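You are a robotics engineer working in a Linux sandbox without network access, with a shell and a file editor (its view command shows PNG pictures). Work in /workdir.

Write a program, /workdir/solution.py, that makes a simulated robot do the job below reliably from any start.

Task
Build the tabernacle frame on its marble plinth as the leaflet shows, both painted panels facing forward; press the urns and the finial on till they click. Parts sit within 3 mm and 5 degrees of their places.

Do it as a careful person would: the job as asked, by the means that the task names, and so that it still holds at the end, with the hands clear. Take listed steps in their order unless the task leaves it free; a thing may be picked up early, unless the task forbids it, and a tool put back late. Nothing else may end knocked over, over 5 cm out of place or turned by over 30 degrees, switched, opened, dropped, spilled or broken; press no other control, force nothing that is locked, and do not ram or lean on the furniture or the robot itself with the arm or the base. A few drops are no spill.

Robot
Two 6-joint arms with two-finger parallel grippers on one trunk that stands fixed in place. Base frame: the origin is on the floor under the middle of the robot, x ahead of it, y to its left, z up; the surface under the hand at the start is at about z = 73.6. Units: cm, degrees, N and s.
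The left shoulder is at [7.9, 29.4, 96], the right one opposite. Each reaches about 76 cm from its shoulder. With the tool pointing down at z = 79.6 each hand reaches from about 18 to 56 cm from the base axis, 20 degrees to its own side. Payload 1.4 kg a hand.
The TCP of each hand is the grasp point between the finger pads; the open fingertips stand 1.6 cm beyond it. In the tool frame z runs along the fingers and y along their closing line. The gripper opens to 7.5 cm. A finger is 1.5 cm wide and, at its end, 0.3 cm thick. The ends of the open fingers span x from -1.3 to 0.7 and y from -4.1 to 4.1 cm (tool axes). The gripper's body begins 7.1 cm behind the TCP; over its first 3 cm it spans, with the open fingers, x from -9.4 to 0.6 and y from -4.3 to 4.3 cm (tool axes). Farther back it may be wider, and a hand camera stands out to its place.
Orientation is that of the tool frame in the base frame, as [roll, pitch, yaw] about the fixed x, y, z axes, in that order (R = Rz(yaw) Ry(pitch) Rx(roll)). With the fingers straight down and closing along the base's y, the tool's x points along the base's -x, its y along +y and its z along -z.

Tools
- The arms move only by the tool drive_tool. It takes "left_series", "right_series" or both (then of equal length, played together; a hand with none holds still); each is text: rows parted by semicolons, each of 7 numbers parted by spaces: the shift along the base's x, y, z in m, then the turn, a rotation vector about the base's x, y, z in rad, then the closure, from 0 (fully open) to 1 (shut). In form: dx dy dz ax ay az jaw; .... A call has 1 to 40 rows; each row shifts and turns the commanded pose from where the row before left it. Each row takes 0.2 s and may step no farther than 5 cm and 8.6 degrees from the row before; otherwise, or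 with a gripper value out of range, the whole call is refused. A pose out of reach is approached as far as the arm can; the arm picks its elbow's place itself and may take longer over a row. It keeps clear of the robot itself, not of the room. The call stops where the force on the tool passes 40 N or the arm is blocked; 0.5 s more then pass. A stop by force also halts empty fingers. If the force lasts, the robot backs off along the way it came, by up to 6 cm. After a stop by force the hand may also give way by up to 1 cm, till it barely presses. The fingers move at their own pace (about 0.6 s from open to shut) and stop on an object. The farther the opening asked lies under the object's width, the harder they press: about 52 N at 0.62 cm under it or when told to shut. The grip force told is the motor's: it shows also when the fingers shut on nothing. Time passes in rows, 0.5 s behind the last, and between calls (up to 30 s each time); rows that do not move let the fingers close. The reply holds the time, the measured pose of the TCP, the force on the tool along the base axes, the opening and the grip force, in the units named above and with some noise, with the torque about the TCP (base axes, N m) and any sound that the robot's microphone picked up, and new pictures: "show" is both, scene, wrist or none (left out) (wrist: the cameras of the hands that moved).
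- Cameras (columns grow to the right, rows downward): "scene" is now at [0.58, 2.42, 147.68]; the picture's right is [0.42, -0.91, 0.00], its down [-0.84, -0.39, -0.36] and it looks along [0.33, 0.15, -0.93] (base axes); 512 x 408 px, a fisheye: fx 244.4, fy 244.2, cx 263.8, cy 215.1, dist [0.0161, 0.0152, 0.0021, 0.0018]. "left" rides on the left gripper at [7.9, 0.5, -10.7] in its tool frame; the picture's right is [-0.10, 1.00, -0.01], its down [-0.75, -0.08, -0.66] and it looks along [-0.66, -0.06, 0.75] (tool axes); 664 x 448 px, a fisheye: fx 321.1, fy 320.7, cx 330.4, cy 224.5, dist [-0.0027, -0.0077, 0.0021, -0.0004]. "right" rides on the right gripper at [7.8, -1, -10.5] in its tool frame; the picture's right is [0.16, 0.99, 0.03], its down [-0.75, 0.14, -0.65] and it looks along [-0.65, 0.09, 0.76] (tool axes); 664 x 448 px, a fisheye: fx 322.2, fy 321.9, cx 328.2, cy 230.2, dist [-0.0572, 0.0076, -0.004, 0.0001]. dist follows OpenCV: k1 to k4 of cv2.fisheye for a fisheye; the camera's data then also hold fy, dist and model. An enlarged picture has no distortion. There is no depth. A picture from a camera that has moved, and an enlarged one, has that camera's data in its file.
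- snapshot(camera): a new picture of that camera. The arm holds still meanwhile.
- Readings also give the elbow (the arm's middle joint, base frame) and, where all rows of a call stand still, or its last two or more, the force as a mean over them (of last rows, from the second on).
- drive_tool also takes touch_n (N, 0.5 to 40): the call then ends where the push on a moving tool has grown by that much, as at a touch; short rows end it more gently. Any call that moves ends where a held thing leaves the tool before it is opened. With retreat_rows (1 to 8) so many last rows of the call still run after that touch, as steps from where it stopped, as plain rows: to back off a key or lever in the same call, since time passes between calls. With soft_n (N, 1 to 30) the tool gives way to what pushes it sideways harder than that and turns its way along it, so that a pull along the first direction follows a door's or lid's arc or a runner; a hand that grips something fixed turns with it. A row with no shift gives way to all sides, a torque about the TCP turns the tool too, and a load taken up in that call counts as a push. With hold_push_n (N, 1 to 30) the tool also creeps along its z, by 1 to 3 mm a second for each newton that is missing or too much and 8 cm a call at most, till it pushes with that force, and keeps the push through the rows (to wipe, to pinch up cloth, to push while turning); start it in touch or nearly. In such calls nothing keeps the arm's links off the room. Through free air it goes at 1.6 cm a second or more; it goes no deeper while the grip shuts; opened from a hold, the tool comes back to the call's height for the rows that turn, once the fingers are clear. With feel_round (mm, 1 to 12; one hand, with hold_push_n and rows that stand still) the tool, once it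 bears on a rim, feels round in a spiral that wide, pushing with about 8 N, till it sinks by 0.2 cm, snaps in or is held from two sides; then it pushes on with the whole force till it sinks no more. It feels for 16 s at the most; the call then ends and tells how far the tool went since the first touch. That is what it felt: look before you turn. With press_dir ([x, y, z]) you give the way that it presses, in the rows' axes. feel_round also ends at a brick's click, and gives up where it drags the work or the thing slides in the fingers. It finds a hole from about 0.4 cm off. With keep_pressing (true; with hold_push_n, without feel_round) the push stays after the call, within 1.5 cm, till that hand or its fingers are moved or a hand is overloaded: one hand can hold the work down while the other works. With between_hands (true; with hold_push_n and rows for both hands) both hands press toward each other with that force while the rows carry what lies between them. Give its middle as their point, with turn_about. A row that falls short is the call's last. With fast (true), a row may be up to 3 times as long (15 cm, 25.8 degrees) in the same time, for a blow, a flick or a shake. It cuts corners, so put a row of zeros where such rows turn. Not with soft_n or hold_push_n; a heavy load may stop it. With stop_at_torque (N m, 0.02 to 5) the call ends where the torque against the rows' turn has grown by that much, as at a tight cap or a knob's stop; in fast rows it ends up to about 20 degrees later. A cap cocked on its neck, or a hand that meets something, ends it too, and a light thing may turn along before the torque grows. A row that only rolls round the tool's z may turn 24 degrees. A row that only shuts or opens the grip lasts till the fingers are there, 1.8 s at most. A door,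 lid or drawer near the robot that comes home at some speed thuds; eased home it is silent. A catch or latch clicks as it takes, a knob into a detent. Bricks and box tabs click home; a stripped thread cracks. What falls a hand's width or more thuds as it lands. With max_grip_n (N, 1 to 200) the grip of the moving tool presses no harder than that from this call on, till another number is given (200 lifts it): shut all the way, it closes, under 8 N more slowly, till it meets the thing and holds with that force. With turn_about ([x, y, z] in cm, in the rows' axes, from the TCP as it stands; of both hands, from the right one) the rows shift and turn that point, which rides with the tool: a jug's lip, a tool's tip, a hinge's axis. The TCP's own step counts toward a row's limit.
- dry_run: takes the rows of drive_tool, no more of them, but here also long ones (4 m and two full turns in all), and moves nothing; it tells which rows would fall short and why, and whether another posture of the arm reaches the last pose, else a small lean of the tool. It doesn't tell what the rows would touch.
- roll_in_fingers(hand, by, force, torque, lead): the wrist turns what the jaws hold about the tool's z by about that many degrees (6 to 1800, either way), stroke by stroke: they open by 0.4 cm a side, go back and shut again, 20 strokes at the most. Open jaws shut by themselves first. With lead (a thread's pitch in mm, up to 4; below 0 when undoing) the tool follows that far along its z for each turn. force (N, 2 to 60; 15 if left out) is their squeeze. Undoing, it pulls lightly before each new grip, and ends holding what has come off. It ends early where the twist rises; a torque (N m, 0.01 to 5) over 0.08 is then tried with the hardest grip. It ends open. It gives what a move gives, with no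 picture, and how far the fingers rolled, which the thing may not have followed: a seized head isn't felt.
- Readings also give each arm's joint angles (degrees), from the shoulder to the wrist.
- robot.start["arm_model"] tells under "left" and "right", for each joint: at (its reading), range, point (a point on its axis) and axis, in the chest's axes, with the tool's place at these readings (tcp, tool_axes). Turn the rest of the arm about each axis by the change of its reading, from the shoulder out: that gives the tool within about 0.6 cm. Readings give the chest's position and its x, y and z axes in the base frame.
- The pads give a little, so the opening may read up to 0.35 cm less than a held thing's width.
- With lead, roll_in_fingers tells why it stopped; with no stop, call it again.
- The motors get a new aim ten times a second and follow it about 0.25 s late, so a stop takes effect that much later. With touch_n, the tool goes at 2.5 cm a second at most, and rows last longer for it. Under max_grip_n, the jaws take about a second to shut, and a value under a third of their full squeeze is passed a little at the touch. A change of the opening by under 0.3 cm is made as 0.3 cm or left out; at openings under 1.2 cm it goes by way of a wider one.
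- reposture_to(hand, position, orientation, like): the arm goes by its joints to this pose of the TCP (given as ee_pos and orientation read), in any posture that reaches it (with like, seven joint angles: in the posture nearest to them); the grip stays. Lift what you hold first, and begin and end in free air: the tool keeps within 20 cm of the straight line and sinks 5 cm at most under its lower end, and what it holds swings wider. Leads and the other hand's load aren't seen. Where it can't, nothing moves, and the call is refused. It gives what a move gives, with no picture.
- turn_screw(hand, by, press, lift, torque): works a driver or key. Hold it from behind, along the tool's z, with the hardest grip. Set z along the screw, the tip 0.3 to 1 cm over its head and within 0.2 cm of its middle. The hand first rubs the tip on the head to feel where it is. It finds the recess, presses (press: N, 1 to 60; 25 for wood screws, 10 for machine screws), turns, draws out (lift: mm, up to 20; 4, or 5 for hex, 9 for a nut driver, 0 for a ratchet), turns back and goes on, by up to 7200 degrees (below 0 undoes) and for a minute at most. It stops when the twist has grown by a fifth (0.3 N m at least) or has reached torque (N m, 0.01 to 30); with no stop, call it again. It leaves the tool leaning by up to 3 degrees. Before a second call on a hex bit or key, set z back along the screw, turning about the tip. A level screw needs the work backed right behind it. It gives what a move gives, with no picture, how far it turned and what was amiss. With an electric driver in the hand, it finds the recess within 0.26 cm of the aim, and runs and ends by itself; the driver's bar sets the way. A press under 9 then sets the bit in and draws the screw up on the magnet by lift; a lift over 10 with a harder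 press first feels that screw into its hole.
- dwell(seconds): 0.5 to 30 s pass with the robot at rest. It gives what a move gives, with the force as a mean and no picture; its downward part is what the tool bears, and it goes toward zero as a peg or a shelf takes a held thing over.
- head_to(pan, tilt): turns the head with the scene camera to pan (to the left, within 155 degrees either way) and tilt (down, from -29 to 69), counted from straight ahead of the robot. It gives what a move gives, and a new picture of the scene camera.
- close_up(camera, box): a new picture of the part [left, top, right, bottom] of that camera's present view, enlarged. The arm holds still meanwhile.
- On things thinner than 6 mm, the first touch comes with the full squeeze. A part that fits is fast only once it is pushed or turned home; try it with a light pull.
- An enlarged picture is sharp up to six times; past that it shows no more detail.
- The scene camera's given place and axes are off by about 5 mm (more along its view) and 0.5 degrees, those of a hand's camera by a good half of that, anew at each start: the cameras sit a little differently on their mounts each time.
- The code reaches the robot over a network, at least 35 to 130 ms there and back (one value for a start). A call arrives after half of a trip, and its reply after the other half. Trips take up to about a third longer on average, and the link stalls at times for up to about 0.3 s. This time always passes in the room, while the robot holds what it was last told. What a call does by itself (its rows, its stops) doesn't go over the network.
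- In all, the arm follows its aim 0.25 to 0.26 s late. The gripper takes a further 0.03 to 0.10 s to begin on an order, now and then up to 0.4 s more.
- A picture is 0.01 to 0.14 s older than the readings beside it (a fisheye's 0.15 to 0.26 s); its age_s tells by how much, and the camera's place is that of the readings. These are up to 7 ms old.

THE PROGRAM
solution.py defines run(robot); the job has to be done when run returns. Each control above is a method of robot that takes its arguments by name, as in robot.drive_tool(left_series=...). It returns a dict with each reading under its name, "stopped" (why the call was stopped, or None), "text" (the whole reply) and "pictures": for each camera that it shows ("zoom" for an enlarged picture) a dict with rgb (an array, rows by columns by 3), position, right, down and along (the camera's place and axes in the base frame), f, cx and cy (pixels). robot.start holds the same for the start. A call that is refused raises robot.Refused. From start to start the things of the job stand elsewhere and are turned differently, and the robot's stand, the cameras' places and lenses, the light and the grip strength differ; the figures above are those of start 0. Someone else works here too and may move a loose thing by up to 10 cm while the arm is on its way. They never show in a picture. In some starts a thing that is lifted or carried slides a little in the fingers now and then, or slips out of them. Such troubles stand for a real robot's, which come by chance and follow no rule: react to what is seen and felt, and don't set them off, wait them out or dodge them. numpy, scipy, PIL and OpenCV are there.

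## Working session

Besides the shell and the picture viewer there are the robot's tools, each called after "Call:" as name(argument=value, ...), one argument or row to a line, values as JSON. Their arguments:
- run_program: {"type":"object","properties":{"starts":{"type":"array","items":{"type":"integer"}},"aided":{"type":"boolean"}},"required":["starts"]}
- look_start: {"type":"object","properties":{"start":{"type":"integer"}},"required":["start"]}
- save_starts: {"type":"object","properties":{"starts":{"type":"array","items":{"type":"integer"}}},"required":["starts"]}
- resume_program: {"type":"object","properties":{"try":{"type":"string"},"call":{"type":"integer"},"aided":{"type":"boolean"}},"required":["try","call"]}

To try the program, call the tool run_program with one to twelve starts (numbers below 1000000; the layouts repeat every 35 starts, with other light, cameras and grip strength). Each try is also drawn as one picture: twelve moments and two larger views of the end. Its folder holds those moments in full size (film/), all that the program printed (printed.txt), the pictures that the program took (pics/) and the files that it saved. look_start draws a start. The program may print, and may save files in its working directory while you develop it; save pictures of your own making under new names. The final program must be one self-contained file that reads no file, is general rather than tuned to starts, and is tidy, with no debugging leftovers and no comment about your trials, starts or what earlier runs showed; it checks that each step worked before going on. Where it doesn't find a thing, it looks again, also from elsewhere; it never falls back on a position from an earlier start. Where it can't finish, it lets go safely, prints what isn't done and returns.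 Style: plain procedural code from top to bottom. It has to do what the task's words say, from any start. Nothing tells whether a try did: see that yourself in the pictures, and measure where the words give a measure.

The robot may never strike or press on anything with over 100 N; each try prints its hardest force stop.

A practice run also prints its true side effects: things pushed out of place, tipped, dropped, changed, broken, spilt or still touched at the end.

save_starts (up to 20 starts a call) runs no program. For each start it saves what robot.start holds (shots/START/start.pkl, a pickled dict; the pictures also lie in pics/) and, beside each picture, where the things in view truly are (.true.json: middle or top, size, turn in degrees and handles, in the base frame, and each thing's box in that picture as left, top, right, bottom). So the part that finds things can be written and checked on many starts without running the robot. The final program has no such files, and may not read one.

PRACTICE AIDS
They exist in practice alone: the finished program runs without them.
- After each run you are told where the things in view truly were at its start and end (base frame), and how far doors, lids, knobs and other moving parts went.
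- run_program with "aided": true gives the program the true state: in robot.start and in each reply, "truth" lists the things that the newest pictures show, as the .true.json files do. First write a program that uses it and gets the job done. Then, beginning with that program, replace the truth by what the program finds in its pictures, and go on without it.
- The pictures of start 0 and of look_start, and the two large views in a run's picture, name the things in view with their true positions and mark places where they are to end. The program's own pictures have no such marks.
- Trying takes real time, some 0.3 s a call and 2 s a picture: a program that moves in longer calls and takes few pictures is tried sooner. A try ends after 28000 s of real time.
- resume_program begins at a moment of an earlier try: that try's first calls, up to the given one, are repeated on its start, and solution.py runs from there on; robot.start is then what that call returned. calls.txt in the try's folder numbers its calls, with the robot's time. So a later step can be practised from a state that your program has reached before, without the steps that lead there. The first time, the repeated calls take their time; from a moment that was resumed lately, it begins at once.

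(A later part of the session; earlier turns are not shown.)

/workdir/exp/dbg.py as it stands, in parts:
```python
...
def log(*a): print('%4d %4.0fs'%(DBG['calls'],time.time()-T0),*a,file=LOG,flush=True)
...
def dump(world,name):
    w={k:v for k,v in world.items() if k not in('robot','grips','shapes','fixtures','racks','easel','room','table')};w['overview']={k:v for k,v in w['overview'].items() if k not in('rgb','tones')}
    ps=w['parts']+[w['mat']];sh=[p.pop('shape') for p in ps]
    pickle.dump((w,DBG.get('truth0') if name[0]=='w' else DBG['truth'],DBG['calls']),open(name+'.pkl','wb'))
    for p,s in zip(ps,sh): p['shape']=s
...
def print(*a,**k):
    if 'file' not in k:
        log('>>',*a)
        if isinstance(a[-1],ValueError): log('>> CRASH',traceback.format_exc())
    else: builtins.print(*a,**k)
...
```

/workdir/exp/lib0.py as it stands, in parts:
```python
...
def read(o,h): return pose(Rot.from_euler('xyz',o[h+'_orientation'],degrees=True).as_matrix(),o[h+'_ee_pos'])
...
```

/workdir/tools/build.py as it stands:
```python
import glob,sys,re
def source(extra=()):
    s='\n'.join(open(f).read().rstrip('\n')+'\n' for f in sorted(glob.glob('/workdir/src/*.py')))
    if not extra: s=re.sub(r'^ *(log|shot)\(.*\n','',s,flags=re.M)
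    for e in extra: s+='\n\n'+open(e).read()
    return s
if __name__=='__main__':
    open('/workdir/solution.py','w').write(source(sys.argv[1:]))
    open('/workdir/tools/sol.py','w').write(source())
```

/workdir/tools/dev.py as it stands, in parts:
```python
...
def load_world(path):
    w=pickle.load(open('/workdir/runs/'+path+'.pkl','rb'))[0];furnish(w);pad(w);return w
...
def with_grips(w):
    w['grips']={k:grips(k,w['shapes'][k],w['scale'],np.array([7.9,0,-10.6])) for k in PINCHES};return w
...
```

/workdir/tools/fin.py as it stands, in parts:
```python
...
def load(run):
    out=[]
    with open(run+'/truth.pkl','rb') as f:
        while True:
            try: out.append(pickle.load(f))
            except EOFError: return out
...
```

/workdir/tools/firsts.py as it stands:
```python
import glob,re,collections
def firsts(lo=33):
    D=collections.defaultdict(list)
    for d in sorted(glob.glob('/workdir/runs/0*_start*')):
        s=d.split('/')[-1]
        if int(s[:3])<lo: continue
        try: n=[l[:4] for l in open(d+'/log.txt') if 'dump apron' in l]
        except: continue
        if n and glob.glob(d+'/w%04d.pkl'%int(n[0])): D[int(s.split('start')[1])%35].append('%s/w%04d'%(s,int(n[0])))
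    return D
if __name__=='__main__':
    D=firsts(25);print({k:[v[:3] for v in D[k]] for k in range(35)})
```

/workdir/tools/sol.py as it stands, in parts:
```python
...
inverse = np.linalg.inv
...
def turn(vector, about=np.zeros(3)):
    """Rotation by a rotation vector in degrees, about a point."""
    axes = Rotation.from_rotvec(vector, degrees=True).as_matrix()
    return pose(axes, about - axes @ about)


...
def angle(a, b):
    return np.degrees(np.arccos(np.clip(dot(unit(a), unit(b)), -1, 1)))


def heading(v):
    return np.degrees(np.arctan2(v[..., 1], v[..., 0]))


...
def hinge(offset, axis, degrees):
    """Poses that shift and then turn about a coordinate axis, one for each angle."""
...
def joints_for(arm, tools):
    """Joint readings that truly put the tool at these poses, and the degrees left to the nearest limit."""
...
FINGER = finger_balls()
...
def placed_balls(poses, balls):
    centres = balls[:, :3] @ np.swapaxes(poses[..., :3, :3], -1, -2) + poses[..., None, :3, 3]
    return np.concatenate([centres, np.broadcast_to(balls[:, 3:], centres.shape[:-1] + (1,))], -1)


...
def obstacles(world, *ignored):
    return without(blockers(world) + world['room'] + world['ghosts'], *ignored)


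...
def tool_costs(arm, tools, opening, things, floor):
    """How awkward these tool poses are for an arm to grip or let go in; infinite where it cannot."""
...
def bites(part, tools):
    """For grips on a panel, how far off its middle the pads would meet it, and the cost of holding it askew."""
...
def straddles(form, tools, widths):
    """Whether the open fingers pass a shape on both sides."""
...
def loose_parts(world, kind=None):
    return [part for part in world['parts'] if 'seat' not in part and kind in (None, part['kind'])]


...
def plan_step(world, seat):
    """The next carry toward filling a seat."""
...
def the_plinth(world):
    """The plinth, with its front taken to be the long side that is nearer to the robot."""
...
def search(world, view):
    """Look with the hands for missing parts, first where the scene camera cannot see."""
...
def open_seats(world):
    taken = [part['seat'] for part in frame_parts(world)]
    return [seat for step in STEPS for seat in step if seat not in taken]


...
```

View /workdir/v/a.png

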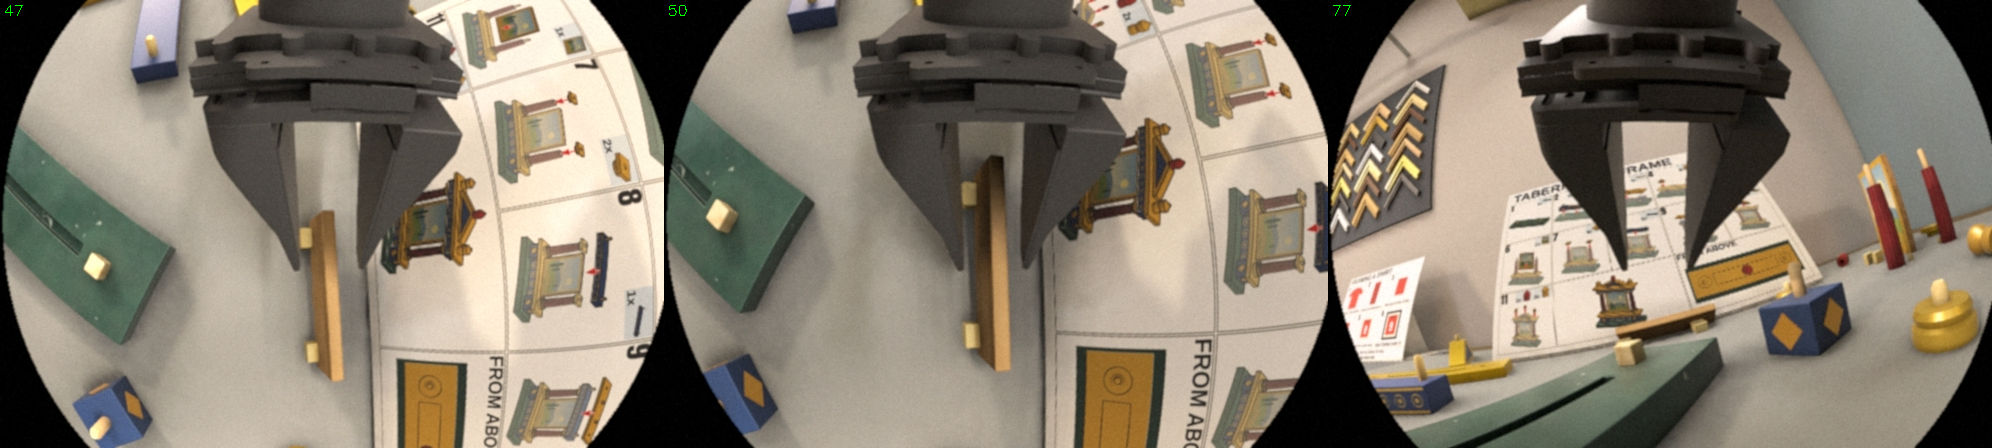

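```bash
cd /workdir; cat > tools/drawstat.py <<'EOF'
import glob,re,sys
for d in sorted(glob.glob('/workdir/runs/0[4-9]*_start*/log.txt')):
    r=d.split('/')[-2]
    if int(r[:3])<int(sys.argv[1]): continue
    s=int(r.split('start')[1]);cur=None;out=[]
    for l in open(d):
        if ' == ' in l: cur=[l.split('== ')[1].strip(),[],''];out.append(cur)
        elif cur and '  draw ' in l:
            m=re.search(r'draw ([\d.]+) \[(.*)\] ([\d.]+)',l);cur[1].append((float(m[1]),float(m[2].split()[2]),float(m[3])))
        elif cur and 'Setback' in l and not cur[2]: cur[2]=l.split('Setback:')[1].strip()[:70]
    for c in out:
        if c[1]: print(r,'L%d'%(s%35),c[0][:5],c[0].split()[1],c[0].split()[2][0],'N%.1f'%c[1][-1][0],'w',c[1][0][2],c[1][-1][2],' '.join('%.1f'%x[1] for x in c[1][2:]),c[2])
EOF
python tools/drawstat.py 46; sed -n 1,160p src/80_plan.py
```

```text
046_start120 L15 apron 49 l N5.0 w 0.72 0.7 0.6 0.7 0.7 0.8 2.5 4.1 
046_start55 L20 apron 58 l N5.0 w 0.79 0.66 0.1 0.2 0.2 0.2 0.3 3.8 
046_start58 L23 apron 60 l N7.5 w 0.79 0.7 0.1 0.2 0.2 0.2 0.3 0.3 0.3 0.4 0.4 0.5 6.8 
046_start85 L15 apron 56 l N6.0 w 0.93 0.7 0.5 0.5 0.5 0.6 0.6 0.6 0.7 3.8 
046_start90 L20 apron 56 l N7.0 w 0.79 0.73 0.1 0.1 0.2 0.2 0.2 0.3 0.2 0.3 0.3 5.5 
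046_start93 L23 apron 60 l N8.0 w 0.8 0.7 0.1 0.2 0.2 0.3 0.4 0.3 0.4 0.4 0.5 0.5 0.6 6.6 
047_start113 L8 apron 26 l N4.5 w 0.78 0.78 0.5 1.1 1.9 2.1 2.9 
047_start118 L13 apron 16 l N4.5 w 0.68 0.68 0.7 0.8 2.0 2.3 3.3 
049_start143 L3 apron 32 l N5.5 w 0.7 0.7 0.1 0.1 0.2 0.2 0.2 0.8 4.6 
049_start155 L15 apron 55 l N6.0 w 0.88 0.85 0.1 0.2 0.2 0.6 0.9 1.1 1.3 1.5 the left arm was stopped in row 4 (left hand): the held thing left the
049_start160 L20 apron 57 l N4.0 w 0.69 0.69 0.6 0.7 0.8 3.2 
049_start163 L23 apron 62 l N4.5 w 0.9 0.65 0.1 0.5 1.1 2.3 3.6 
049_start166 L26 apron 15 l N6.0 w 0.68 0.64 0.7 0.8 1.4 1.8 2.0 2.5 2.2 3.3 
049_start171 L31 lands 22 r N7.5 w 0.94 0.94 0.4 0.4 0.6 0.8 1.1 1.6 2.0 2.0 2.5 2.5 3.3 
050_start146 L6 apron 28 l N4.5 w 0.7 0.7 0.1 0.9 1.8 2.4 2.7 
050_start149 L9 apron 23 l N4.5 w 0.66 0.64 0.2 0.2 0.7 1.7 2.8 
053_start173 L33 apron 26 l N5.0 w 0.7 0.7 0.9 1.3 1.6 2.3 2.5 3.2 
055_start183 L8 apron 26 l N4.5 w 0.69 0.69 1.4 1.6 2.1 2.3 3.0 practice drop of the apron
056_start138 L33 apron 25 l N5.0 w 0.72 0.72 0.7 0.9 2.0 2.2 2.4 3.0 
056_start166 L26 apron 14 l N5.0 w 0.68 0.68 0.5 0.7 1.4 1.6 1.9 2.7 
056_start188 L13 apron 17 l N5.0 w 0.7 0.7 0.5 0.6 0.9 1.4 2.4 2.8 
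060_start131 L26 apron 14 l N6.0 w 0.67 0.67 1.0 1.2 1.2 1.8 1.8 2.5 2.6 3.1 
060_start173 L33 apron 26 l N4.5 w 0.7 0.7 0.6 0.8 2.0 2.7 2.8 
071_start108 L3 apron 31 l N4.5 w 0.77 0.77 0.2 0.5 2.0 2.7 3.5 
071_start128 L23 apron 60 l N5.0 w 0.74 0.7 0.5 0.5 0.5 0.6 2.5 3.7 
071_start146 L6 apron 27 l N5.0 w 0.7 0.7 0.5 0.6 0.9 2.2 2.4 3.0 
079_start181 L6 apron 28 l N5.0 w 0.78 0.75 0.3 0.4 1.0 2.1 2.4 3.1 
079_start190 L15 apron 50 l N4.0 w 0.86 0.86 0.2 0.4 0.6 1.0 the left arm was stopped in row 4 (left hand): the held thing left the
079_start195 L20 apron 60 l N5.0 w 0.88 0.68 0.0 0.1 0.2 0.4 1.5 3.0 
079_start225 L15 apron 50 l N6.0 w 0.82 0.68 0.1 0.1 0.2 0.2 0.2 0.8 1.7 4.8 

# ---------------------------------------------------------------- choosing grips

# The leaflet's steps after the plinth: kind, place along the plinth, height of its foot,
# and how far it slides down onto its seat.
STEPS = [[('apron', 0, 1.4, 0.6)], [('pedestal', end * SPAN, 2, 1.2) for end in ENDS], [('sill', 0, 5, 2)],
         [('base', end * SPAN, 6.2, 0.8) for end in ENDS], [('column', end * SPAN, 7.8, 0.9) for end in ENDS],
         [('landscape', 0, 5.4, 0.8)], [('capital', end * SPAN, 17, 2.5) for end in ENDS], [('frieze', 0, 18.6, 0.9)],
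         [('cornice', 0, 20.8, 1.9)], [('pediment', 0, 21.8, 0.8)],
         [('finial', 0, 25.4, 0.9)], [('urn', end * URN_SPAN, 21.8, 0.9) for end in ENDS]]

# A capital is let go this far up its peg, as the landscape leaves the fingers no room lower down.
SLIDE = {'capital': 1.1}

ONE_WAY, TWO_WAYS, FOUR_WAYS, ALL_ROUND = ([yaw * Z for yaw in range(0, 360, step)] for step in (360, 180, 90, 30))
ENDWAYS, ENDWAYS_SLOPES = [90 * X, -90 * X], [0] + [end * slope for end in ENDS for slope in range(35, 48, 3)]

# Where the fingers can pinch each kind: x, z, the height of the face below, the width,
# the turns of the closing line from y, and how much less that pinch is liked.
PINCHES = {
    'apron': [(x, 2.5, 0, 0.8, TWO_WAYS, abs(x) / 3) for x in (0, -3.8, 3.8)],
    'landscape': [(x, z, 0, 1, TWO_WAYS, abs(x) / 3) for x in (0, -3.8, 3.8) for z in (11.7, 8)]
    + [(end * 4.3, 12.1, 0, 1, TWO_WAYS, 4) for end in ENDS],
    'sill': [(x, 0.6, 0, 5.2, TWO_WAYS if x else ONE_WAY, x / 2) for x in (0, 4, 8)],
    'cornice': [(x, 0.55, 0, 5.6, TWO_WAYS if x else ONE_WAY, x / 2) for x in (0, 4, 8)]
    + [(TENON_SPAN, 1.45, 1, 0.8, FOUR_WAYS, 10)],
    'frieze': [(x, 1.2, 0, 3.8, TWO_WAYS if x else ONE_WAY, x / 2) for x in (0, 3.5, 7)]
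    + [(URN_SPAN, 3.1, 2.2, 0.8, ALL_ROUND, 20)],
    'pediment': [(0, 1.9, 0, 2.4, ONE_WAY, 0), (3, 1.3, 0, 2.4, TWO_WAYS, 1), (5.4, 0.6, 0, 2.4, TWO_WAYS, 20),
                 (0, 4.05, 3.6, 0.8, ALL_ROUND[:6], 12), (0, 2.25, -9, 4.5, ENDWAYS, 12)],
    'column': [(0, z, 0, 2.12 - 0.03 * z, ONE_WAY, abs(z - 6) / 4) for z in (8, 6, 3.5)],
    'pedestal': [(0, 1.9, 0, 3.8, ONE_WAY, 0)]
    + [(0, z, 3, 0.8, [yaw * Z for yaw in range(0, 90, 15)], cost) for z, cost in ((3.9, 5), (4.35, 12), (4.72, 14))],
    'capital': [(0, 1.2, 0, 3, ONE_WAY, 0)],
    'base': [(0, 0.7, 0.12, 3.04, ONE_WAY, 0), (0, 2.05, 1.6, 0.8, ONE_WAY, 20)],
    'urn': [(0, 2.2, 0, 2.38, ONE_WAY, 0), (0, 1.75, -9, 3.5, ENDWAYS, 8)],
    'finial': [(0, 1.4, 0, 2, ONE_WAY, 0), (0, 1.48, -9, 2.97, ENDWAYS, 8)],
}
PANELS, PRESSED = ('apron', 'landscape'), ('urn', 'finial')

# Some parts can be taken askew in steps of these turns; they right themselves between the pads.
SLANTS = {'apron': [4.5 * X, 2 * Z], 'landscape': [3 * X, 2 * Z], 'capital': [7 * Z],
          'pedestal': [7 * Z, 11 * X], 'base': [5.5 * X], 'pediment': [7 * Z], 'urn': [7 * X], 'finial': [7 * X]}
RACK_PLAY = {'apron': 8, 'landscape': 4}

# A base may be let go with this tilt, from which it drops upright.
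RIGHTING = {'base': [20 * Y]}

# A fingertip would catch in the sill's slot.
SLOT = bulk(((-5.1, 5.1), (-0.45, 0.45), (0, 1.7)))

BACK_OFF, LIFT = 4.5, 3.5
HARDEST_PUSH = 30


def opening_for(width):
    return np.clip(1.15 * width + 1.1, 2.8, FULL_OPENING)


def by_short_peg(kind, width):
    """Whether a grip needs the fingertips down on the face round a peg, and a gentle first touch."""
    return kind in ('base', 'cornice', 'pediment') and width < 1


def grips(kind, form, scale, eye):
    """Tool poses in a part's frame, with their widths and costs; a column seen end on would not show its lean."""
    found, part = [], {'shape': form, 'pose': np.eye(4)}
    for x, z, ledge, width, spins, cost in PINCHES[kind]:
        shallow = z - ledge < 1
        slopes = np.union1d(range(-180, 180, 10 if FOLDS[kind] else 5), [-58, -55, -45, 45, 55, 58])
        slopes = ENDWAYS_SLOPES if ledge < 0 else slopes[np.abs(slopes) <= (60 if ledge > 0.5 else 180)]
        for spin, slope, short in itertools.product(spins, slopes, [1.25] if shallow else [0, 0.7, 1.25]):
            tool = shift([x * scale, 0, z * scale]) @ turn(spin) @ turn(slope * Y) @ DOWN @ shift(-short * Z)
            finger = placed_balls(tool, FINGER)
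            too_low = max(ledge * scale + 0.15 - (finger[:, 2] - finger[:, 3]).min(), 0)
            too_low *= abs(slope) <= 50 or by_short_peg(kind, width)
            if too_low < 0.45 and gaps(placed_balls(tool, PALM), [part], 1).min() > 0.3:
                end_on = 12 * np.exp(-(angle(tool[:3, :3] @ eye, Z) / 17) ** 2) * (kind == 'column')
                insecure = (short + too_low - 0.6 * shallow) ** 2
                found.append((shift(too_low * Z) @ tool, width * scale, cost + end_on + insecure))
    return [np.array(column) for column in zip(*found)]


def symmetries(kind):
    return hinge(0 * Z, 2, np.arange(0, 360, 360 / (FOLDS[kind] or 24)))


def approaches(tools):
    """The poses that a tool passes just before and after it grips or lets go."""
    return np.stack([tools, shift(LIFT / 2 * Z) @ tools, shift(LIFT * Z) @ tools,
                     tools @ shift(-BACK_OFF / 2 * Z), tools @ shift(-BACK_OFF * Z)], -3)


def tool_costs(arm, tools, opening, things, floor):
    """How awkward these tool poses are for an arm to grip or let go in; infinite where it cannot."""
    costs = np.full(len(tools), np.inf)
    hand = hand_balls(arm, opening)
    above_floor = (tools[:, 2, :3] @ hand[:, :3].T + tools[:, 2, 3:] - 1.2 * hand[:, 3]).min(1) > floor
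    usable = np.flatnonzero(above_floor & (tools[:, 2, 2] < 0.2) & (np.abs(tools[:, 2, 1]) < 0.6))
    usable = usable[joints_for(arm, tools[usable])[1] > 2]
    joints, room = joints_for(arm, approaches(tools[usable]))
    room = np.minimum(room, 2 * wrist_reach(arm, joints) - 13).min(1)
    usable, joints, room = usable[room > 2], joints[room > 2], room[room > 2]
    if len(usable):
        balls = arm_balls(arm, joints.reshape(-1, 6), opening)
        apart, margins = arm_gaps(balls, things, 1.8), np.clip(0.25 * balls[:, 3:, 3], 0.1, 0.6)
        least, spare = (gap.reshape(len(usable), -1).min(1) for gap in (apart - margins / 2, apart - margins))
        sight, bend = tools[usable, :3, :3] @ -arm['mount'][:3, 3], joints[..., 2].min(1) - arm['crook']
        tight = np.where(least > 0, 2.5 * np.maximum(1.2 - spare, 0) ** 2 + 40 * np.maximum(-spare, 0), np.inf)
        strained = 16 * np.exp(-room / 4) + (np.maximum(30 - bend, 0) / 8) ** 2 + (joints[:, 0, 4] / 50 - 1.8) ** 2
        tilted = angle(sight, -Z) / 90 + (angle(tools[usable, :3, 2], -Z) / 55) ** 2 + 6 * np.abs(tools[usable, 2, 1])
        costs[usable] = tight + strained + tilted + 15 * np.maximum(unit(sight)[:, 2], 0)
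    return costs


def bites(part, tools):
    """For grips on a panel, how far off its middle the pads would meet it, and the cost of holding it askew."""
    x, y, z, _ = np.moveaxis(placed_balls(tools, FINGER * [1, 0, 1, 0]), -1, 0)
    (wide, _, high), leans = part['shape']['size'], np.arange(-16, 17, 2)
    met, depths = (np.abs(x) < wide / 2 + 0.2) & (z < high + 0.2), y + np.multiply.outer(np.radians(leans), z)
    depths = np.where(met, depths, depths[..., :1])
    spreads, upright = np.ptp(depths, axis=2), depths[len(leans) // 2]
    wedged = spreads[np.abs(leans) <= RACK_PLAY[part['kind']]].min(0) - spreads.min(0)
    cost = (60 * spreads.min(0) + 100 * wedged) * (1 + np.abs(tools[:, 0, 3]) ** 2 / 6)
    return (upright.min(1) + upright.max(1)) / 2, cost


def straddles(form, tools, widths):
    """Whether the open fingers pass a shape on both sides."""
    apart = []
    for side in ENDS:
        balls = placed_balls(tools, FINGER * [1, side, 1, 1])
        balls[..., :3] += side * opening_for(widths)[:, None, None] / 2 * tools[:, None, :3, 1]
        apart.append(gaps(balls, [{'shape': form, 'pose': np.eye(4)}], 0.1).min(1))
    return np.minimum(*apart) > 0.05


def grip_table(world, part, at, choices, slants=(), offsets=(0,)):
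    """For each arm and each of the grips, its cost on a part in this pose, and the tool pose that has it."""
    upright, widths, _ = choices
    spins, variants = hinge(0 * Z, 2, heading(upright[:, :3, 1] + 1e-6 * Y) - 90), []
    steps = [range(-6 // len(slants), 6 // len(slants) + 1) for _ in slants]
    to_pivot = dot(part['shape']['middle'] - upright[:, :3, 3], upright[:, :3, 2]) * (part['kind'] in PRESSED)
    for offset, *counts in itertools.product(offsets, *steps):
        askew = spins @ turn(counts @ np.reshape(slants, (-1, 3))) @ inverse(spins) @ upright
        askew[:, :3, 3] = upright[:, :3, 3] + to_pivot[:, None] * (upright - askew)[:, :3, 2]
        off_middle, cost = bites(part, askew) if slants and part['kind'] in PANELS else (0 * widths, 0 * widths)
        askew[:, :3, 3] += offset * askew[:, :3, 1] - np.outer(off_middle, Y)
        cost += sum(2 * abs(k) + k * k for k in counts) + 10 * abs(offset)
        if any(counts):
            cost[~straddles(part['shape'], askew, widths)] = np.inf
        variants += [(at @ turned_round @ askew, cost) for turned_round in symmetries(part['kind'])]
    tools, extra = map(np.array, zip(*variants))
    mat = world['mat']
    floor = min(mat['pose'][2, 3], moved(at, part['shape']['corners'])[:, 2].min())
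    things = obstacles(world, part, world['table'], mat if floor > mat['pose'][2, 3] - 0.1 else None)
    things += [dict(sill, shape=SLOT) for sill in frame_parts(world) if sill['kind'] == 'sill']
    costs = np.array([extra, extra])
    for (side, arm), width in itertools.product(enumerate(world['arms']), set(widths.round(1))):
        some = widths.round(1) == width
```

```bash
cd /workdir; sed -n 160,312p src/80_plan.py; for r in 046_start85 046_start120 049_start155 049_start163 079_start195 079_start225; do echo $r $(grep " draw " runs/$r/log.txt | awk '{print $NF}' | tr '\n' ' '); done; cat tools/allreal.sh; ls tools | tr '\n' ' '
```

```text
        some = widths.round(1) == width
        batches = np.array_split(tools[:, some].reshape(-1, 4, 4), len(tools) * some.sum() // 4000 + 1)
        found = [tool_costs(arm, batch, opening_for(width), things, floor) for batch in batches]
        costs[side][:, some] += np.concatenate(found).reshape(len(tools), -1)
    return costs.min(1), tools[costs.argmin(1), np.arange(len(widths))]


def free_places(world, part, count, rests, shunned=()):
    """Poses in which a part can lie on the mat with room around it; those between the arms come first."""
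    form, mat = part['shape'], world['mat']
    spots = moved(mat['pose'], world['scale'] * np.mgrid[-46:47:2, -22:8:2, 0:1].reshape(3, -1).T)
    half = np.where(form['size'] == form['size'].max(), form['size'] / 2 - 1, 0)
    others, reach = without(blockers(world), part, mat), cdist(spots, [arm['foot'] for arm in world['arms']]).max(1)
    for rest in rests:
        folds = FOLDS[part['kind']] if abs(turn(rest)[2, 2]) > 0.99 else 1
        for yaw in np.arange(0, 360 / folds, 30) if folds else [0]:
            axes = (turn(yaw * Z) @ turn(rest))[:3, :3]
            balls = table((spots[:, None] + np.linspace(-half, half, 7) @ axes.T * [1, 1, 0]).reshape(-1, 3) + Z, 2)
            room = np.minimum(gaps(balls, others, 6), -beyond_mat(world, balls[:, :3]).max(1))
            room = np.minimum(room, gaps(balls, shunned, 20) - 10).reshape(len(spots), -1).min(1)
            worth = np.where(room > 2, room - 0.4 * reach, -np.inf)
            for _ in range(count):
                if np.isfinite(worth.max()):
                    spot = spots[worth.argmax()]
                    worth[length(spots - spot) < 13] = -np.inf
                    yield settled(world, form, axes, spot)


def pick_table(world, part):
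    """The grip table of a part where it lies. Only in a tight spot is it taken off centre, or a panel askew."""
    kind, slants = part['kind'], SLANTS.get(part['kind'], [])
    easy = grip_table(world, part, part['pose'], world['grips'][kind], [] if kind in PANELS else slants[:1])
    if easy[0].min() < 6:
        return easy
    offsets = [0] if kind in ('apron', 'pedestal') else [-0.4, 0, 0.4]
    return grip_table(world, part, part['pose'], world['grips'][kind], slants, offsets)


def grudges(world, tools):
    """Added costs for tool poses like those that went wrong."""
    costs = np.zeros(tools.shape[:-2])
    for failed in world['failures']:
        apart = (tools - failed)[..., :3, :] / [0.5, 0.5, 0.5, 3]
        costs += 8 * np.exp(-(apart ** 2).sum((-2, -1)))
    return costs


def plan_move(world, part, goals):
    """The cheapest way to bring a part to one of the goals, by way of the mat if need be: its first carry."""
    choices = world['grips'][part['kind']]
    places = [part['pose'], *goals]
    tables = [pick_table(world, part)] + [grip_table(world, part, at, choices) for at in goals]
    if not goals or np.isinf(tables[0][0]).all() or all(np.isinf(costs).all() for costs, _ in tables[1:]):
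        return None
    any_way = RESTS[part['kind']] + RIGHTING.get(part['kind'], [])
    for count, rests, enough in ((0, [], 18), (2, [0 * X], 30), (5, any_way, np.inf)):
        for at in free_places(world, part, count, rests):
            places.append(at)
            tables.append(grip_table(world, part, at, choices))
        costs = np.array([costs + grudges(world, tools) + choices[2] / 2 + 3 for costs, tools in tables])
        carries = np.array([(row + costs).min((1, 2)) for row in costs])
        total, after, _ = dijkstra(np.where(np.isfinite(carries), carries, 0), indices=range(1, len(goals) + 1),
                                   return_predecessors=True, min_only=True)
        if total[0] < enough:
            both = costs[0] + costs[after[0]]
            side, grip = np.unravel_index(both.argmin(), both.shape)
            return {'part': part, 'cost': total[0], 'arm': world['arms'][side], 'width': choices[1][grip],
                    'tool': tables[0][1][side, grip], 'grip': choices[0][grip], 'final': after[0] <= len(goals),
                    'place': tables[after[0]][1][side, grip] @ inverse(choices[0][grip])}
    return None


def loose_parts(world, kind=None):
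    return [part for part in world['parts'] if 'seat' not in part and kind in (None, part['kind'])]


def plan_aside(world, part, shunned):
    """A carry that takes a part well away from some things."""
    move = plan_move(world, part, list(free_places(world, part, 4, RESTS[part['kind']][:1], shunned)))
    return move and dict(move, final=False)


def plan_clearing(world, part, goals, depth=2):
    """A carry that takes away a neighbour that keeps the hands from a part or from its goal."""
    choices, ends = world['grips'][part['kind']], [dict(part, pose=at) for at in (part['pose'], *goals)]
    near = [other for other in without(loose_parts(world), part)
            if gaps(table(middle_of(other), other['shape']['radius']), ends, 13) < 12]
    for group in itertools.chain(*(itertools.combinations(near, count) for count in (1, 2, 3))):
        cleared = dict(world, parts=without(world['parts'], *group))
        tables = [pick_table(cleared, part)] + [grip_table(cleared, part, at, choices) for at in goals]
        if all(np.isfinite(costs).any() for costs, _ in tables):
            for other in group:
                move = plan_aside(world, other, ends + [the_plinth(world)]) or plan_aside(world, other, ends)
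                move = move or (depth > 1 and plan_clearing(world, other, [], depth - 1))
                if move:
                    return move
    return None


def plan_rescue(world):
    """A carry that takes a part from where the rising frame would keep the hands from it."""
    plinth, seats = the_plinth(world), open_seats(world)
    for part in loose_parts(world):
        if not part.get('free'):
            earlier = seats[:max(k for k, seat in enumerate(seats) if seat[0] == part['kind'])]
            frame = [{'shape': world['shapes'][seat[0]], 'pose': seat_pose(world, seat)} for seat in earlier]
            now, then = (pick_table(dict(world, parts=frame_parts(world) + more), part)[0].min()
                         for more in ([], frame))
            part['free'] = not then > now + 1
            move = then > now + 6 and plan_aside(world, part, [plinth])
            if move:
                return move
    return None


def plan_step(world, seat):
    """The next carry toward filling a seat."""
    parts, goal = loose_parts(world, seat[0]), shift(SLIDE.get(seat[0], 0) * Z) @ seat_pose(world, seat)
    for plan in (plan_move, plan_clearing):
        moves = list(filter(None, (plan(world, part, [goal]) for part in parts)))
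        if moves:
            return min(moves, key=lambda move: move['cost'])
    raise Setback('no hand can bring the %s to its seat' % seat[0])


def plan_pinch(world, part):
    """The arm, the tool pose and the width of the easiest grip on a seated part."""
    _, widths, dislikes = choices = world['grips'][part['kind']]
    costs, tools = grip_table(world, part, part['pose'], choices)
    costs += dislikes + grudges(world, tools)
    if np.isinf(costs.min()):
        raise Setback('no hand can set the %s straight' % part['kind'])
    side, grip = np.unravel_index(costs.argmin(), costs.shape)
    return world['arms'][side], tools[side, grip], widths[grip]


def plan_press(world, part):
    """The arm and the tool pose in which the joints bend least under a push on a seated part."""
    tools, widths, _ = world['grips'][part['kind']]
    lowest = (placed_balls(tools, FINGER) @ [0, 0, 1, -1]).min(1)
    tools = tools[(widths == widths[0]) & (lowest > 0.65) & (lowest < 1.4)]
    tools = np.vstack(part['pose'] @ symmetries(part['kind'])[:, None] @ tools)
    options = []
    for arm in world['arms']:
        joints = joints_for(arm, tools)[0]
        lead = HARDEST_PUSH * overdrive(arm, joints, part['pose'][:3, 3])
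        beyond = np.maximum(joints + lead - arm['limits'][:, 1] + 2, 0).max(1)
        costs = tool_costs(arm, tools, opening_for(widths[0]), obstacles(world, part), 0)
        costs += np.abs(lead[:, 3:]).max(1) / 2 + beyond + grudges(world, tools)
        options.append((-costs.min(), arm, tools[costs.argmin()], widths[0]))
    if np.isinf(best(options)[0]):
        raise Setback('no hand can press the %s' % part['kind'])
    return best(options)[1:]
046_start85 0.93 0.93 0.78 0.78 0.78 0.74 0.74 0.74 0.7 0.7
046_start120 0.72 0.72 0.72 0.7 0.7 0.7 0.7 0.7
049_start155 0.88 0.88 0.87 0.87 0.87 0.85 0.85 0.85 0.85 0.85
049_start163 0.9 0.9 0.9 0.88 0.88 0.65 0.65
079_start195 0.88 0.88 0.88 0.88 0.88 0.88 0.83 0.68
079_start225 0.82 0.82 0.82 0.82 0.82 0.82 0.82 0.82 0.82 0.68
cd /workdir/tools; export OMP_NUM_THREADS=1 OPENBLAS_NUM_THREADS=1; (python allreal.py $(seq 0 17) > /tmp/a.txt 2>&1 &  sleep 3; python allreal.py $(seq 18 34) > /tmp/b.txt 2>&1; wait); cat /tmp/a.txt /tmp/b.txt
allplan.sh allreal.py allreal.sh aprons.py armfit.py ba.py bav.py build.py capyaw.py cover.py crop.py dev.py dims.py drawstat.py e.py ed.py ends.py errfit.py ext.py fin.py firsts.py gap.py heldset.py heldstat.py hov.py lay.py leaf.py lg.sh mkworlds.py mont.py offs.py outstat.py panelplan.py peek.py pegstat.py pics.py play.py pressstat.py refind.py rel.py relook.py relstat.py replay.py resid.py rp.sh seatstat.py second.py slants.py slants2.py sol.py stack.py sum.py surveys.py t.py t1.py t2.py tfind.py theld.py tipstat.py tplan.py tr.py tt.py why.py why2.py x.sh zoomfit.py 
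```

```bash
cd /workdir/tools && cat panelplan.py; cat allreal.py | head -30; ls ../runs/079_start190/*.pkl | tr '\n' ' ' | sed 's#../runs/079_start190/##g'
```

```text
from tplan import *
import re
for d in sorted(glob.glob('/workdir/runs/04[123]_start*')):
  s=d.split('/')[-1]
  for kind in PANELS:
    n=[l[:4] for l in open(d+'/log.txt') if 'dump '+kind in l]
    if not n or int(s.split('start')[1])%35 not in ((27,31) if kind=='landscape' else (3,6,15,20,23,26)): continue
    w=with_grips(load_world('%s/w%04d'%(s,int(n[0]))));w['failures']=[]
    if not loose_parts(w,kind): continue
    try: mv=plan_step(w,[x for x in open_seats(w) if x[0]==kind][0])
    except Setback as e: print(s,e);continue
    p=mv['part'];t=inverse(p['pose'])@mv['tool'];y=t[:3,1];b=bites(p,t[None])
    print(s,p['kind'],mv['arm']['name'],mv['final'],'c%.0f l%.0f y%.0f s%.0f'%(mv['cost'],np.degrees(np.arcsin(abs(y[2]))),np.degrees(np.arcsin(abs(y[0]))),angle(t[:3,2],-Z)),t[:3,3].round(1),'w%.0f'%b[1][0],joints_for(mv['arm'],mv['tool'])[1].round())
# allreal.py LAYOUTS : plan the whole job offline from the latest real first dump of each layout
from dev import *
from firsts import firsts
D=firsts(25)
for s in sys.argv[1:]:
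    s,k=(list(map(int,s.split(':')))+[1])[:2]
    path=D[s][-k]
    try: w=with_grips(load_world(path))
    except Exception as e: print(s,'bad',e);continue
    w.update(ghosts=[],failures=[],chance=np.random.default_rng(0));w.setdefault('rearward',X);the_plinth(w);t0=time.time()
    line=f"{s:2d} {path[:3]}:"
    for seat in open_seats(w):
        kind=seat[0];at=seat_pose(w,seat)
        c=loose_parts(w,kind);txt=''
        p=c[0] if c else dict(kind=kind,shape=w['shapes'][kind],pose=at)
        if not c: txt='-'
        else:
          for _ in range(6):
            try: mv=plan_rescue(w) or plan_step(w,seat)
            except Setback: txt+=f"{'PICK' if not np.isfinite(pick_table(w,p)[0]).any() else 'LINK'}!!";break
            sl=length(turn_between(mv['tool'],max(mv['part']['pose']@symmetries(mv['part']['kind'])@mv['grip'],key=lambda t:np.trace(t[:3,:3].T@mv['tool'][:3,:3]))))
            if mv['part']['kind']!=kind or sl>8 or mv['cost']>(24 if mv['final'] else 32):
                txt+=f"{'' if mv['part']['kind']==kind else '('+mv['part']['kind'][:4]+')'}{mv['arm']['name'][0]}{'p' if mv['width']<.81 and mv['part']['kind']!='apron' else ''}{'/%.0f/'%sl if sl>1 else ''}{mv['cost']:.0f}"+'+'*(not mv['final'])
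            mv['part']['pose']=mv['place']
            if mv['final']: p=mv['part'];break
        if not c: w['parts'].append(p)
        p['pose']=at;p['seat']=seat
        if txt: line+=' '+kind[:5]+':'+txt
    print(line,'%.0fs'%(time.time()-t0),flush=True)
k0044.pkl k0047.pkl k0050.pkl k0077.pkl k0089.pkl k0101.pkl k0113.pkl k0125.pkl k0137.pkl k0149.pkl k0161.pkl k0173.pkl k0185.pkl survey.pkl truth.pkl w0042.pkl w0075.pkl w0087.pkl w0099.pkl w0111.pkl w0123.pkl w0135.pkl w0147.pkl w0159.pkl w0171.pkl w0183.pkl w0186.pkl 
```

```bash
cd /workdir/tools && cat > apronopts.py <<'EOF'
# apronopts.py RUN/dump... : the best grips on the racked apron for each lean and yaw
from dev import *
for path in sys.argv[1:]:
    w=with_grips(load_world(path));w.update(ghosts=[],failures=[]);the_plinth(w)
    p=loose_parts(w,'apron')[0];up,widths,dis=w['grips']['apron']
    mv=plan_step(w,open_seats(w)[0]);t=inverse(p['pose'])@mv['tool']
    def txt(t):
        y=t[:3,1]*np.sign(t[1,1]);f=placed_balls(t,FINGER*[1,0,1,0]);sz=p['shape']['size']
        return 'l%.0f y%.0f s%.0f'%(np.degrees(np.arcsin(y[2])),np.degrees(np.arcsin(y[0])),angle(t[:3,2],-Z)),t[:3,3].round(1),'bite %.1f'%(sz[2]-f[:,2].min())
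    print(path,'plan c%.0f'%mv['cost'],*txt(t),'wedge %.0f'%bites(p,t[None])[1][0],'room %.0f'%joints_for(mv['arm'],mv['tool'])[1])
    spins=hinge(0*Z,2,heading(up[:,:3,1]+1e-6*Y)-90);rows=[]
    things=obstacles(w,p,w['table'],w['mat'])
    for lean in np.arange(-22.5,23,4.5):
        for yaw in range(-6,7,2):
            a=spins@turn(lean*X+yaw*Z)@inverse(spins)@up;a[:,:3,3]=up[:,:3,3]
            off,c=bites(p,a);a[:,:3,3]-=np.outer(off,Y)
            ok=straddles(p['shape'],a,widths)
            tc=tool_costs(mv['arm'],p['pose']@a,2.8,things,w['mat']['pose'][2,3])
            tot=np.where(ok,c+tc+dis,np.inf);k=tot.argmin()
            if np.isfinite(tot[k]): rows.append((tot[k],*txt(a[k]),'wedge %.0f tool %.0f'%(c[k],tc[k])))
    for r in sorted(rows,key=lambda r:r[0])[:9]: print('    %.0f'%r[0],*r[1:])
EOF
python apronopts.py 079_start190/w0042 079_start225/$(cd ../runs/079_start225; ls w*.pkl | head -1 | cut -c1-5) 079_start195/$(cd ../runs/079_start195; ls w*.pkl | head -1 | cut -c1-5)
```

```text
079_start190/w0042 plan c50 l-14 y-0 s33 [0.6 0.2 3.5] bite 1.4 wedge 15 room 15
    17 l-9 y-4 s46 [0.5 0.1 2.9] bite 1.8 wedge 10 tool 6
    19 l-9 y-2 s51 [1.  0.1 3.2] bite 1.4 wedge 6 tool 11
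    19 l-9 y-6 s46 [0.5 0.1 2.9] bite 1.8 wedge 15 tool 4
    19 l-13 y-4 s33 [0.6 0.2 3.5] bite 1.3 wedge 12 tool 5
    20 l-14 y0 s33 [0.6 0.2 3.5] bite 1.4 wedge 15 tool 4
    20 l-13 y2 s46 [0.9 0.1 3.3] bite 1.4 wedge 13 tool 5
    21 l-13 y-6 s33 [0.6 0.2 3.5] bite 1.3 wedge 15 tool 4
    21 l-13 y-2 s33 [0.6 0.2 3.5] bite 1.4 wedge 17 tool 2
    21 l-14 y0 s47 [0.9 0.1 3.3] bite 1.4 wedge 16 tool 4
079_start225/w0038 plan c50 l-14 y0 s33 [0.6 0.2 3.5] bite 1.4 wedge 15 room 14
    17 l-9 y-4 s46 [0.5 0.1 2.9] bite 1.8 wedge 10 tool 6
    19 l-9 y-2 s51 [1.  0.1 3.2] bite 1.4 wedge 6 tool 11
    19 l-9 y-6 s46 [0.5 0.1 2.9] bite 1.8 wedge 15 tool 4
    19 l-13 y-4 s33 [0.6 0.2 3.5] bite 1.3 wedge 12 tool 5
    20 l-14 y0 s33 [0.6 0.2 3.5] bite 1.4 wedge 15 tool 4
    21 l-13 y-6 s33 [0.6 0.2 3.5] bite 1.3 wedge 15 tool 4
    21 l-13 y2 s46 [0.9 0.1 3.3] bite 1.4 wedge 13 tool 6
    21 l-13 y-2 s33 [0.6 0.2 3.5] bite 1.4 wedge 17 tool 3
    22 l-14 y0 s47 [0.9 0.1 3.3] bite 1.4 wedge 16 tool 4
079_start195/w0053 plan c56 l-13 y-2 s33 [0.6 0.2 3.4] bite 1.4 wedge 17 room 13
    20 l-13 y-4 s33 [0.6 0.2 3.4] bite 1.3 wedge 12 tool 6
    21 l-13 y-6 s33 [0.6 0.2 3.4] bite 1.3 wedge 15 tool 4
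    22 l-9 y-6 s46 [0.5 0.1 2.8] bite 1.8 wedge 15 tool 7
    22 l-18 y-2 s21 [0.2 0.3 3.6] bite 1.2 wedge 18 tool 3
    23 l-13 y-2 s47 [0.5 0.1 2.8] bite 1.8 wedge 18 tool 4
    23 l-13 y-2 s33 [0.6 0.2 3.4] bite 1.4 wedge 17 tool 5
    23 l-18 y-4 s27 [0.4 0.3 3.5] bite 1.3 wedge 19 tool 3
    24 l-14 y0 s47 [0.9 0.1 3.2] bite 1.4 wedge 16 tool 6
    24 l-18 y-6 s35 [0.6 0.3 3.4] bite 1.3 wedge 19 tool 3
```

```bash
cd /workdir; awk '$1>=417 && $1<=470' runs/079_start222/log.txt | grep -E "==|held|hov|low|wig" | cut -c1-170 | head -40; python - <<'EOF'
import pickle
f=open('/workdir/runs/079_start222/truth.pkl','rb');last=None
while True:
    try: c,n,t=pickle.load(f)
    except EOFError: break
    if 440<c<575 and n=='drive_tool':
        a=[(x['name'][:9],x['centre'],x['yaw'],x['tilt']) for x in t if 'landsc' in x['name'] or 'sill' in x['name']]
        if a and a[-1][1][2]<86.6: print(c,a)
EOF
```

```text
 417  876s == landscape 8 right True w0.9 tilt 10 10
 430  914s   held landscape m0.99 [ 0.01 -0.02 -0.05] [-0.19 -0.12 -0.35] w 0.86
 434  937s   held landscape m0.97 [0. 0. 0.] [-0.  0. -0.] w 0.83
 437  944s   held landscape m0.96 [-0.  0.  0.] [-0.  0. -0.] w 0.83
 440  950s   held landscape m0.96 [ 0. -0.  0.] [-0. -0.  0.] w 0.83
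 440  950s     hov [0. 0. 0.] [-0.18 -0.05 -0.17] [-0.1 -0.1  0.1] sight 77
 443  956s   held landscape m0.95 [ 0.07  0.08 -0.11] [-1.05 -0.   -0.13] w 0.83
 443  956s     hov [0. 0. 0.] [-0.2  -0.03  0.12] [ 0.3  0.7 -0. ] sight 77
 446  962s   held landscape m0.93 [0.01 0.06 0.  ] [-0.71  0.07  0.11] w 0.83
 446  962s     hov [0. 0. 0.] [-0.33 -0.05 -0.14] [0.2 1.2 0.2] sight 77
 449  968s   held landscape m0.90 [0.04 0.09 0.06] [-0.94  0.3  -0.19] w 0.83
 449  968s     hov [0. 0. 0.] [-0.38  0.04  0.04] [-0.1  1.5  0.4] sight 77
 450  974s     low -0.06 [-0.3  -0.02  0.61] [0.1 1.3 0.5] [1. 1. 5.]
 454  989s   held landscape m0.84 [0. 0. 0.] [-0. -0.  0.] w 0.83
 454  989s     hov [0.04 0.16 0.  ] [-0.09 -0.18 -0.21] [-0.1  0.  -0.1] sight 77
 457  995s   held landscape m0.85 [-0.  0. -0.] [0. 0. 0.] w 0.83
 457  995s     hov [0.04 0.16 0.  ] [ 0.03 -0.01 -0.  ] [-0.  -0.3 -0.2] sight 77
 458 1001s     low -0.06 [0.11 0.16 0.66] [ 0.1 -0.4 -0.2] [3. 2. 5.]
 462 1013s   held landscape m0.92 [-0.04 -0.06 -0.03] [ 0.81 -0.17 -0.14] w 0.83
 462 1013s     hov [-0.15  0.03  0.  ] [ 0.16 -0.09  0.1 ] [-0.2 -0.9  0.1] sight 77
 465 1019s   held landscape m0.91 [0.02 0.08 0.05] [-0.98  0.26  0.09] w 0.83
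 465 1019s     hov [-0.15  0.03  0.  ] [-0.16 -0.02 -0.07] [-0.2  0.7  0. ] sight 77
 468 1026s   held landscape m0.88 [ 0.  0. -0.] [ 0.  0. -0.] w 0.83
 468 1026s     hov [-0.15  0.03  0.  ] [-0.13 -0.06 -0.05] [-0.1  0.4 -0.3] sight 77
450 [('gilt sill', [43.4, -8.3, 79.8], -103.0, 0), ('landscape', [43.5, -8.3, 86.4], -104.0, 2)]
451 [('gilt sill', [43.4, -8.3, 79.8], -103.0, 0), ('landscape', [43.5, -8.3, 86.4], -104.0, 2)]
458 [('gilt sill', [43.4, -8.3, 79.8], -103.0, 0), ('landscape', [43.7, -8.1, 86.4], -104.0, 3)]
472 [('gilt sill', [43.4, -8.3, 79.8], -103.0, 0), ('landscape', [43.5, -8.3, 86.4], -104.0, 3)]
483 [('gilt sill', [43.4, -8.3, 79.8], -103.0, 0), ('landscape', [43.6, -8.5, 86.4], -104.0, 3)]
488 [('gilt sill', [43.4, -8.3, 79.8], -103.0, 0), ('landscape', [43.8, -8.5, 86.4], -104.0, 3)]
489 [('gilt sill', [43.4, -8.3, 79.8], -103.0, 0), ('landscape', [43.7, -8.5, 86.5], -104.0, 3)]
502 [('gilt sill', [43.4, -8.3, 79.8], -103.0, 0), ('landscape', [43.6, -8.1, 86.4], -105.0, 3)]
516 [('gilt sill', [43.4, -8.4, 79.8], -103.0, 0), ('landscape', [43.6, -8.3, 86.4], -104.0, 3)]
517 [('gilt sill', [43.4, -8.4, 79.8], -103.0, 0), ('landscape', [43.6, -8.3, 86.4], -105.0, 3)]
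518 [('gilt sill', [43.4, -8.4, 79.8], -103.0, 0), ('landscape', [43.6, -8.3, 86.5], -105.0, 3)]
528 [('gilt sill', [43.4, -8.4, 79.8], -103.0, 0), ('landscape', [43.9, -8.2, 86.4], -105.0, 3)]
529 [('gilt sill', [43.4, -8.4, 79.8], -103.0, 0), ('landscape', [43.8, -8.4, 86.5], -105.0, 3)]
533 [('gilt sill', [43.4, -8.4, 79.8], -103.0, 0), ('landscape', [43.6, -8.7, 86.4], -105.0, 3)]
534 [('gilt sill', [43.4, -8.4, 79.8], -103.0, 0), ('landscape', [43.5, -8.7, 86.4], -105.0, 3)]
547 [('gilt sill', [43.4, -8.4, 79.8], -103.0, 0), ('landscape', [43.5, -8.6, 86.4], -105.0, 3)]
548 [('gilt sill', [43.4, -8.4, 79.8], -103.0, 0), ('landscape', [43.5, -8.6, 86.4], -105.0, 3)]
552 [('gilt sill', [43.4, -8.4, 79.8], -103.0, 0), ('landscape', [43.8, -8.5, 86.4], -104.0, 4)]
557 [('gilt sill', [43.4, -8.4, 79.8], -103.0, 0), ('landscape', [43.4, -8.3, 86.4], -104.0, 3)]
558 [('gilt sill', [43.4, -8.4, 79.8], -103.0, 0), ('landscape', [43.4, -8.3, 86.4], -105.0, 3)]
559 [('gilt sill', [43.4, -8.4, 79.8], -103.0, 0), ('landscape', [43.3, -8.3, 86.4], -104.0, 3)]
572 [('gilt sill', [43.4, -8.4, 79.8], -103.0, 0), ('landscape', [43.8, -8.5, 86.4], -104.0, 2)]
```

```bash
cd /workdir && python tools/build.py && cp solution.py final_080.py && rm -rf src_bak080 && cp -r src src_bak080 && md5sum solution.py && wc -l solution.py && awk 'length>120' solution.py | wc -l && grep -n -E "\blog\(|shot\(|truth|DBG|open\(|pickle" solution.py; python - <<'EOF'
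import ast,re
s=open('/workdir/solution.py').read();t=ast.parse(s)
names=[n.name for n in t.body if isinstance(n,(ast.FunctionDef,ast.ClassDef))]
for n in t.body:
    if isinstance(n,ast.Assign): names+=[x.id for tg in n.targets for x in ast.walk(tg) if isinstance(x,ast.Name)]
    if isinstance(n,(ast.Import,ast.ImportFrom)): names+=[a.asname or a.name for a in n.names]
print('unused',[n for n in names if len(re.findall(r'\b'+n+r'\b',s))<2])
import importlib.util
sp=importlib.util.spec_from_file_location('s','/workdir/solution.py');m=importlib.util.module_from_spec(sp);sp.loader.exec_module(m);print('imports ok')
EOF
diff final_072.py solution.py | grep -c '^[<>]'; head -20 solution.py
```

```text
3641b4bf4bf861b8aeaa81d77900c2b7  solution.py
2517 solution.py
0
333:            'centre': np.array([picture['cx'], picture['cy']]) - 0.5, 'rgb': rgb, 'tones': np.log(rgb) @ TONES}
1437:    picture = world['robot'].snapshot(camera=arm['name'])['pictures'][arm['name']]
unused ['run']
imports ok
74
"""Build the tabernacle frame on its plinth with two soft arms.

Lengths are in cm and angles in degrees. A pose is a 4 x 4 matrix in the base frame.
"""
import itertools
import re

import cv2
import numpy as np
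from scipy import ndimage
from scipy.optimize import least_squares
from scipy.sparse.csgraph import dijkstra
from scipy.spatial import ConvexHull, cKDTree
from scipy.spatial.distance import cdist
from scipy.spatial.transform import Rotation


# ---------------------------------------------------------------- poses

X, Y, Z = np.eye(3)
```

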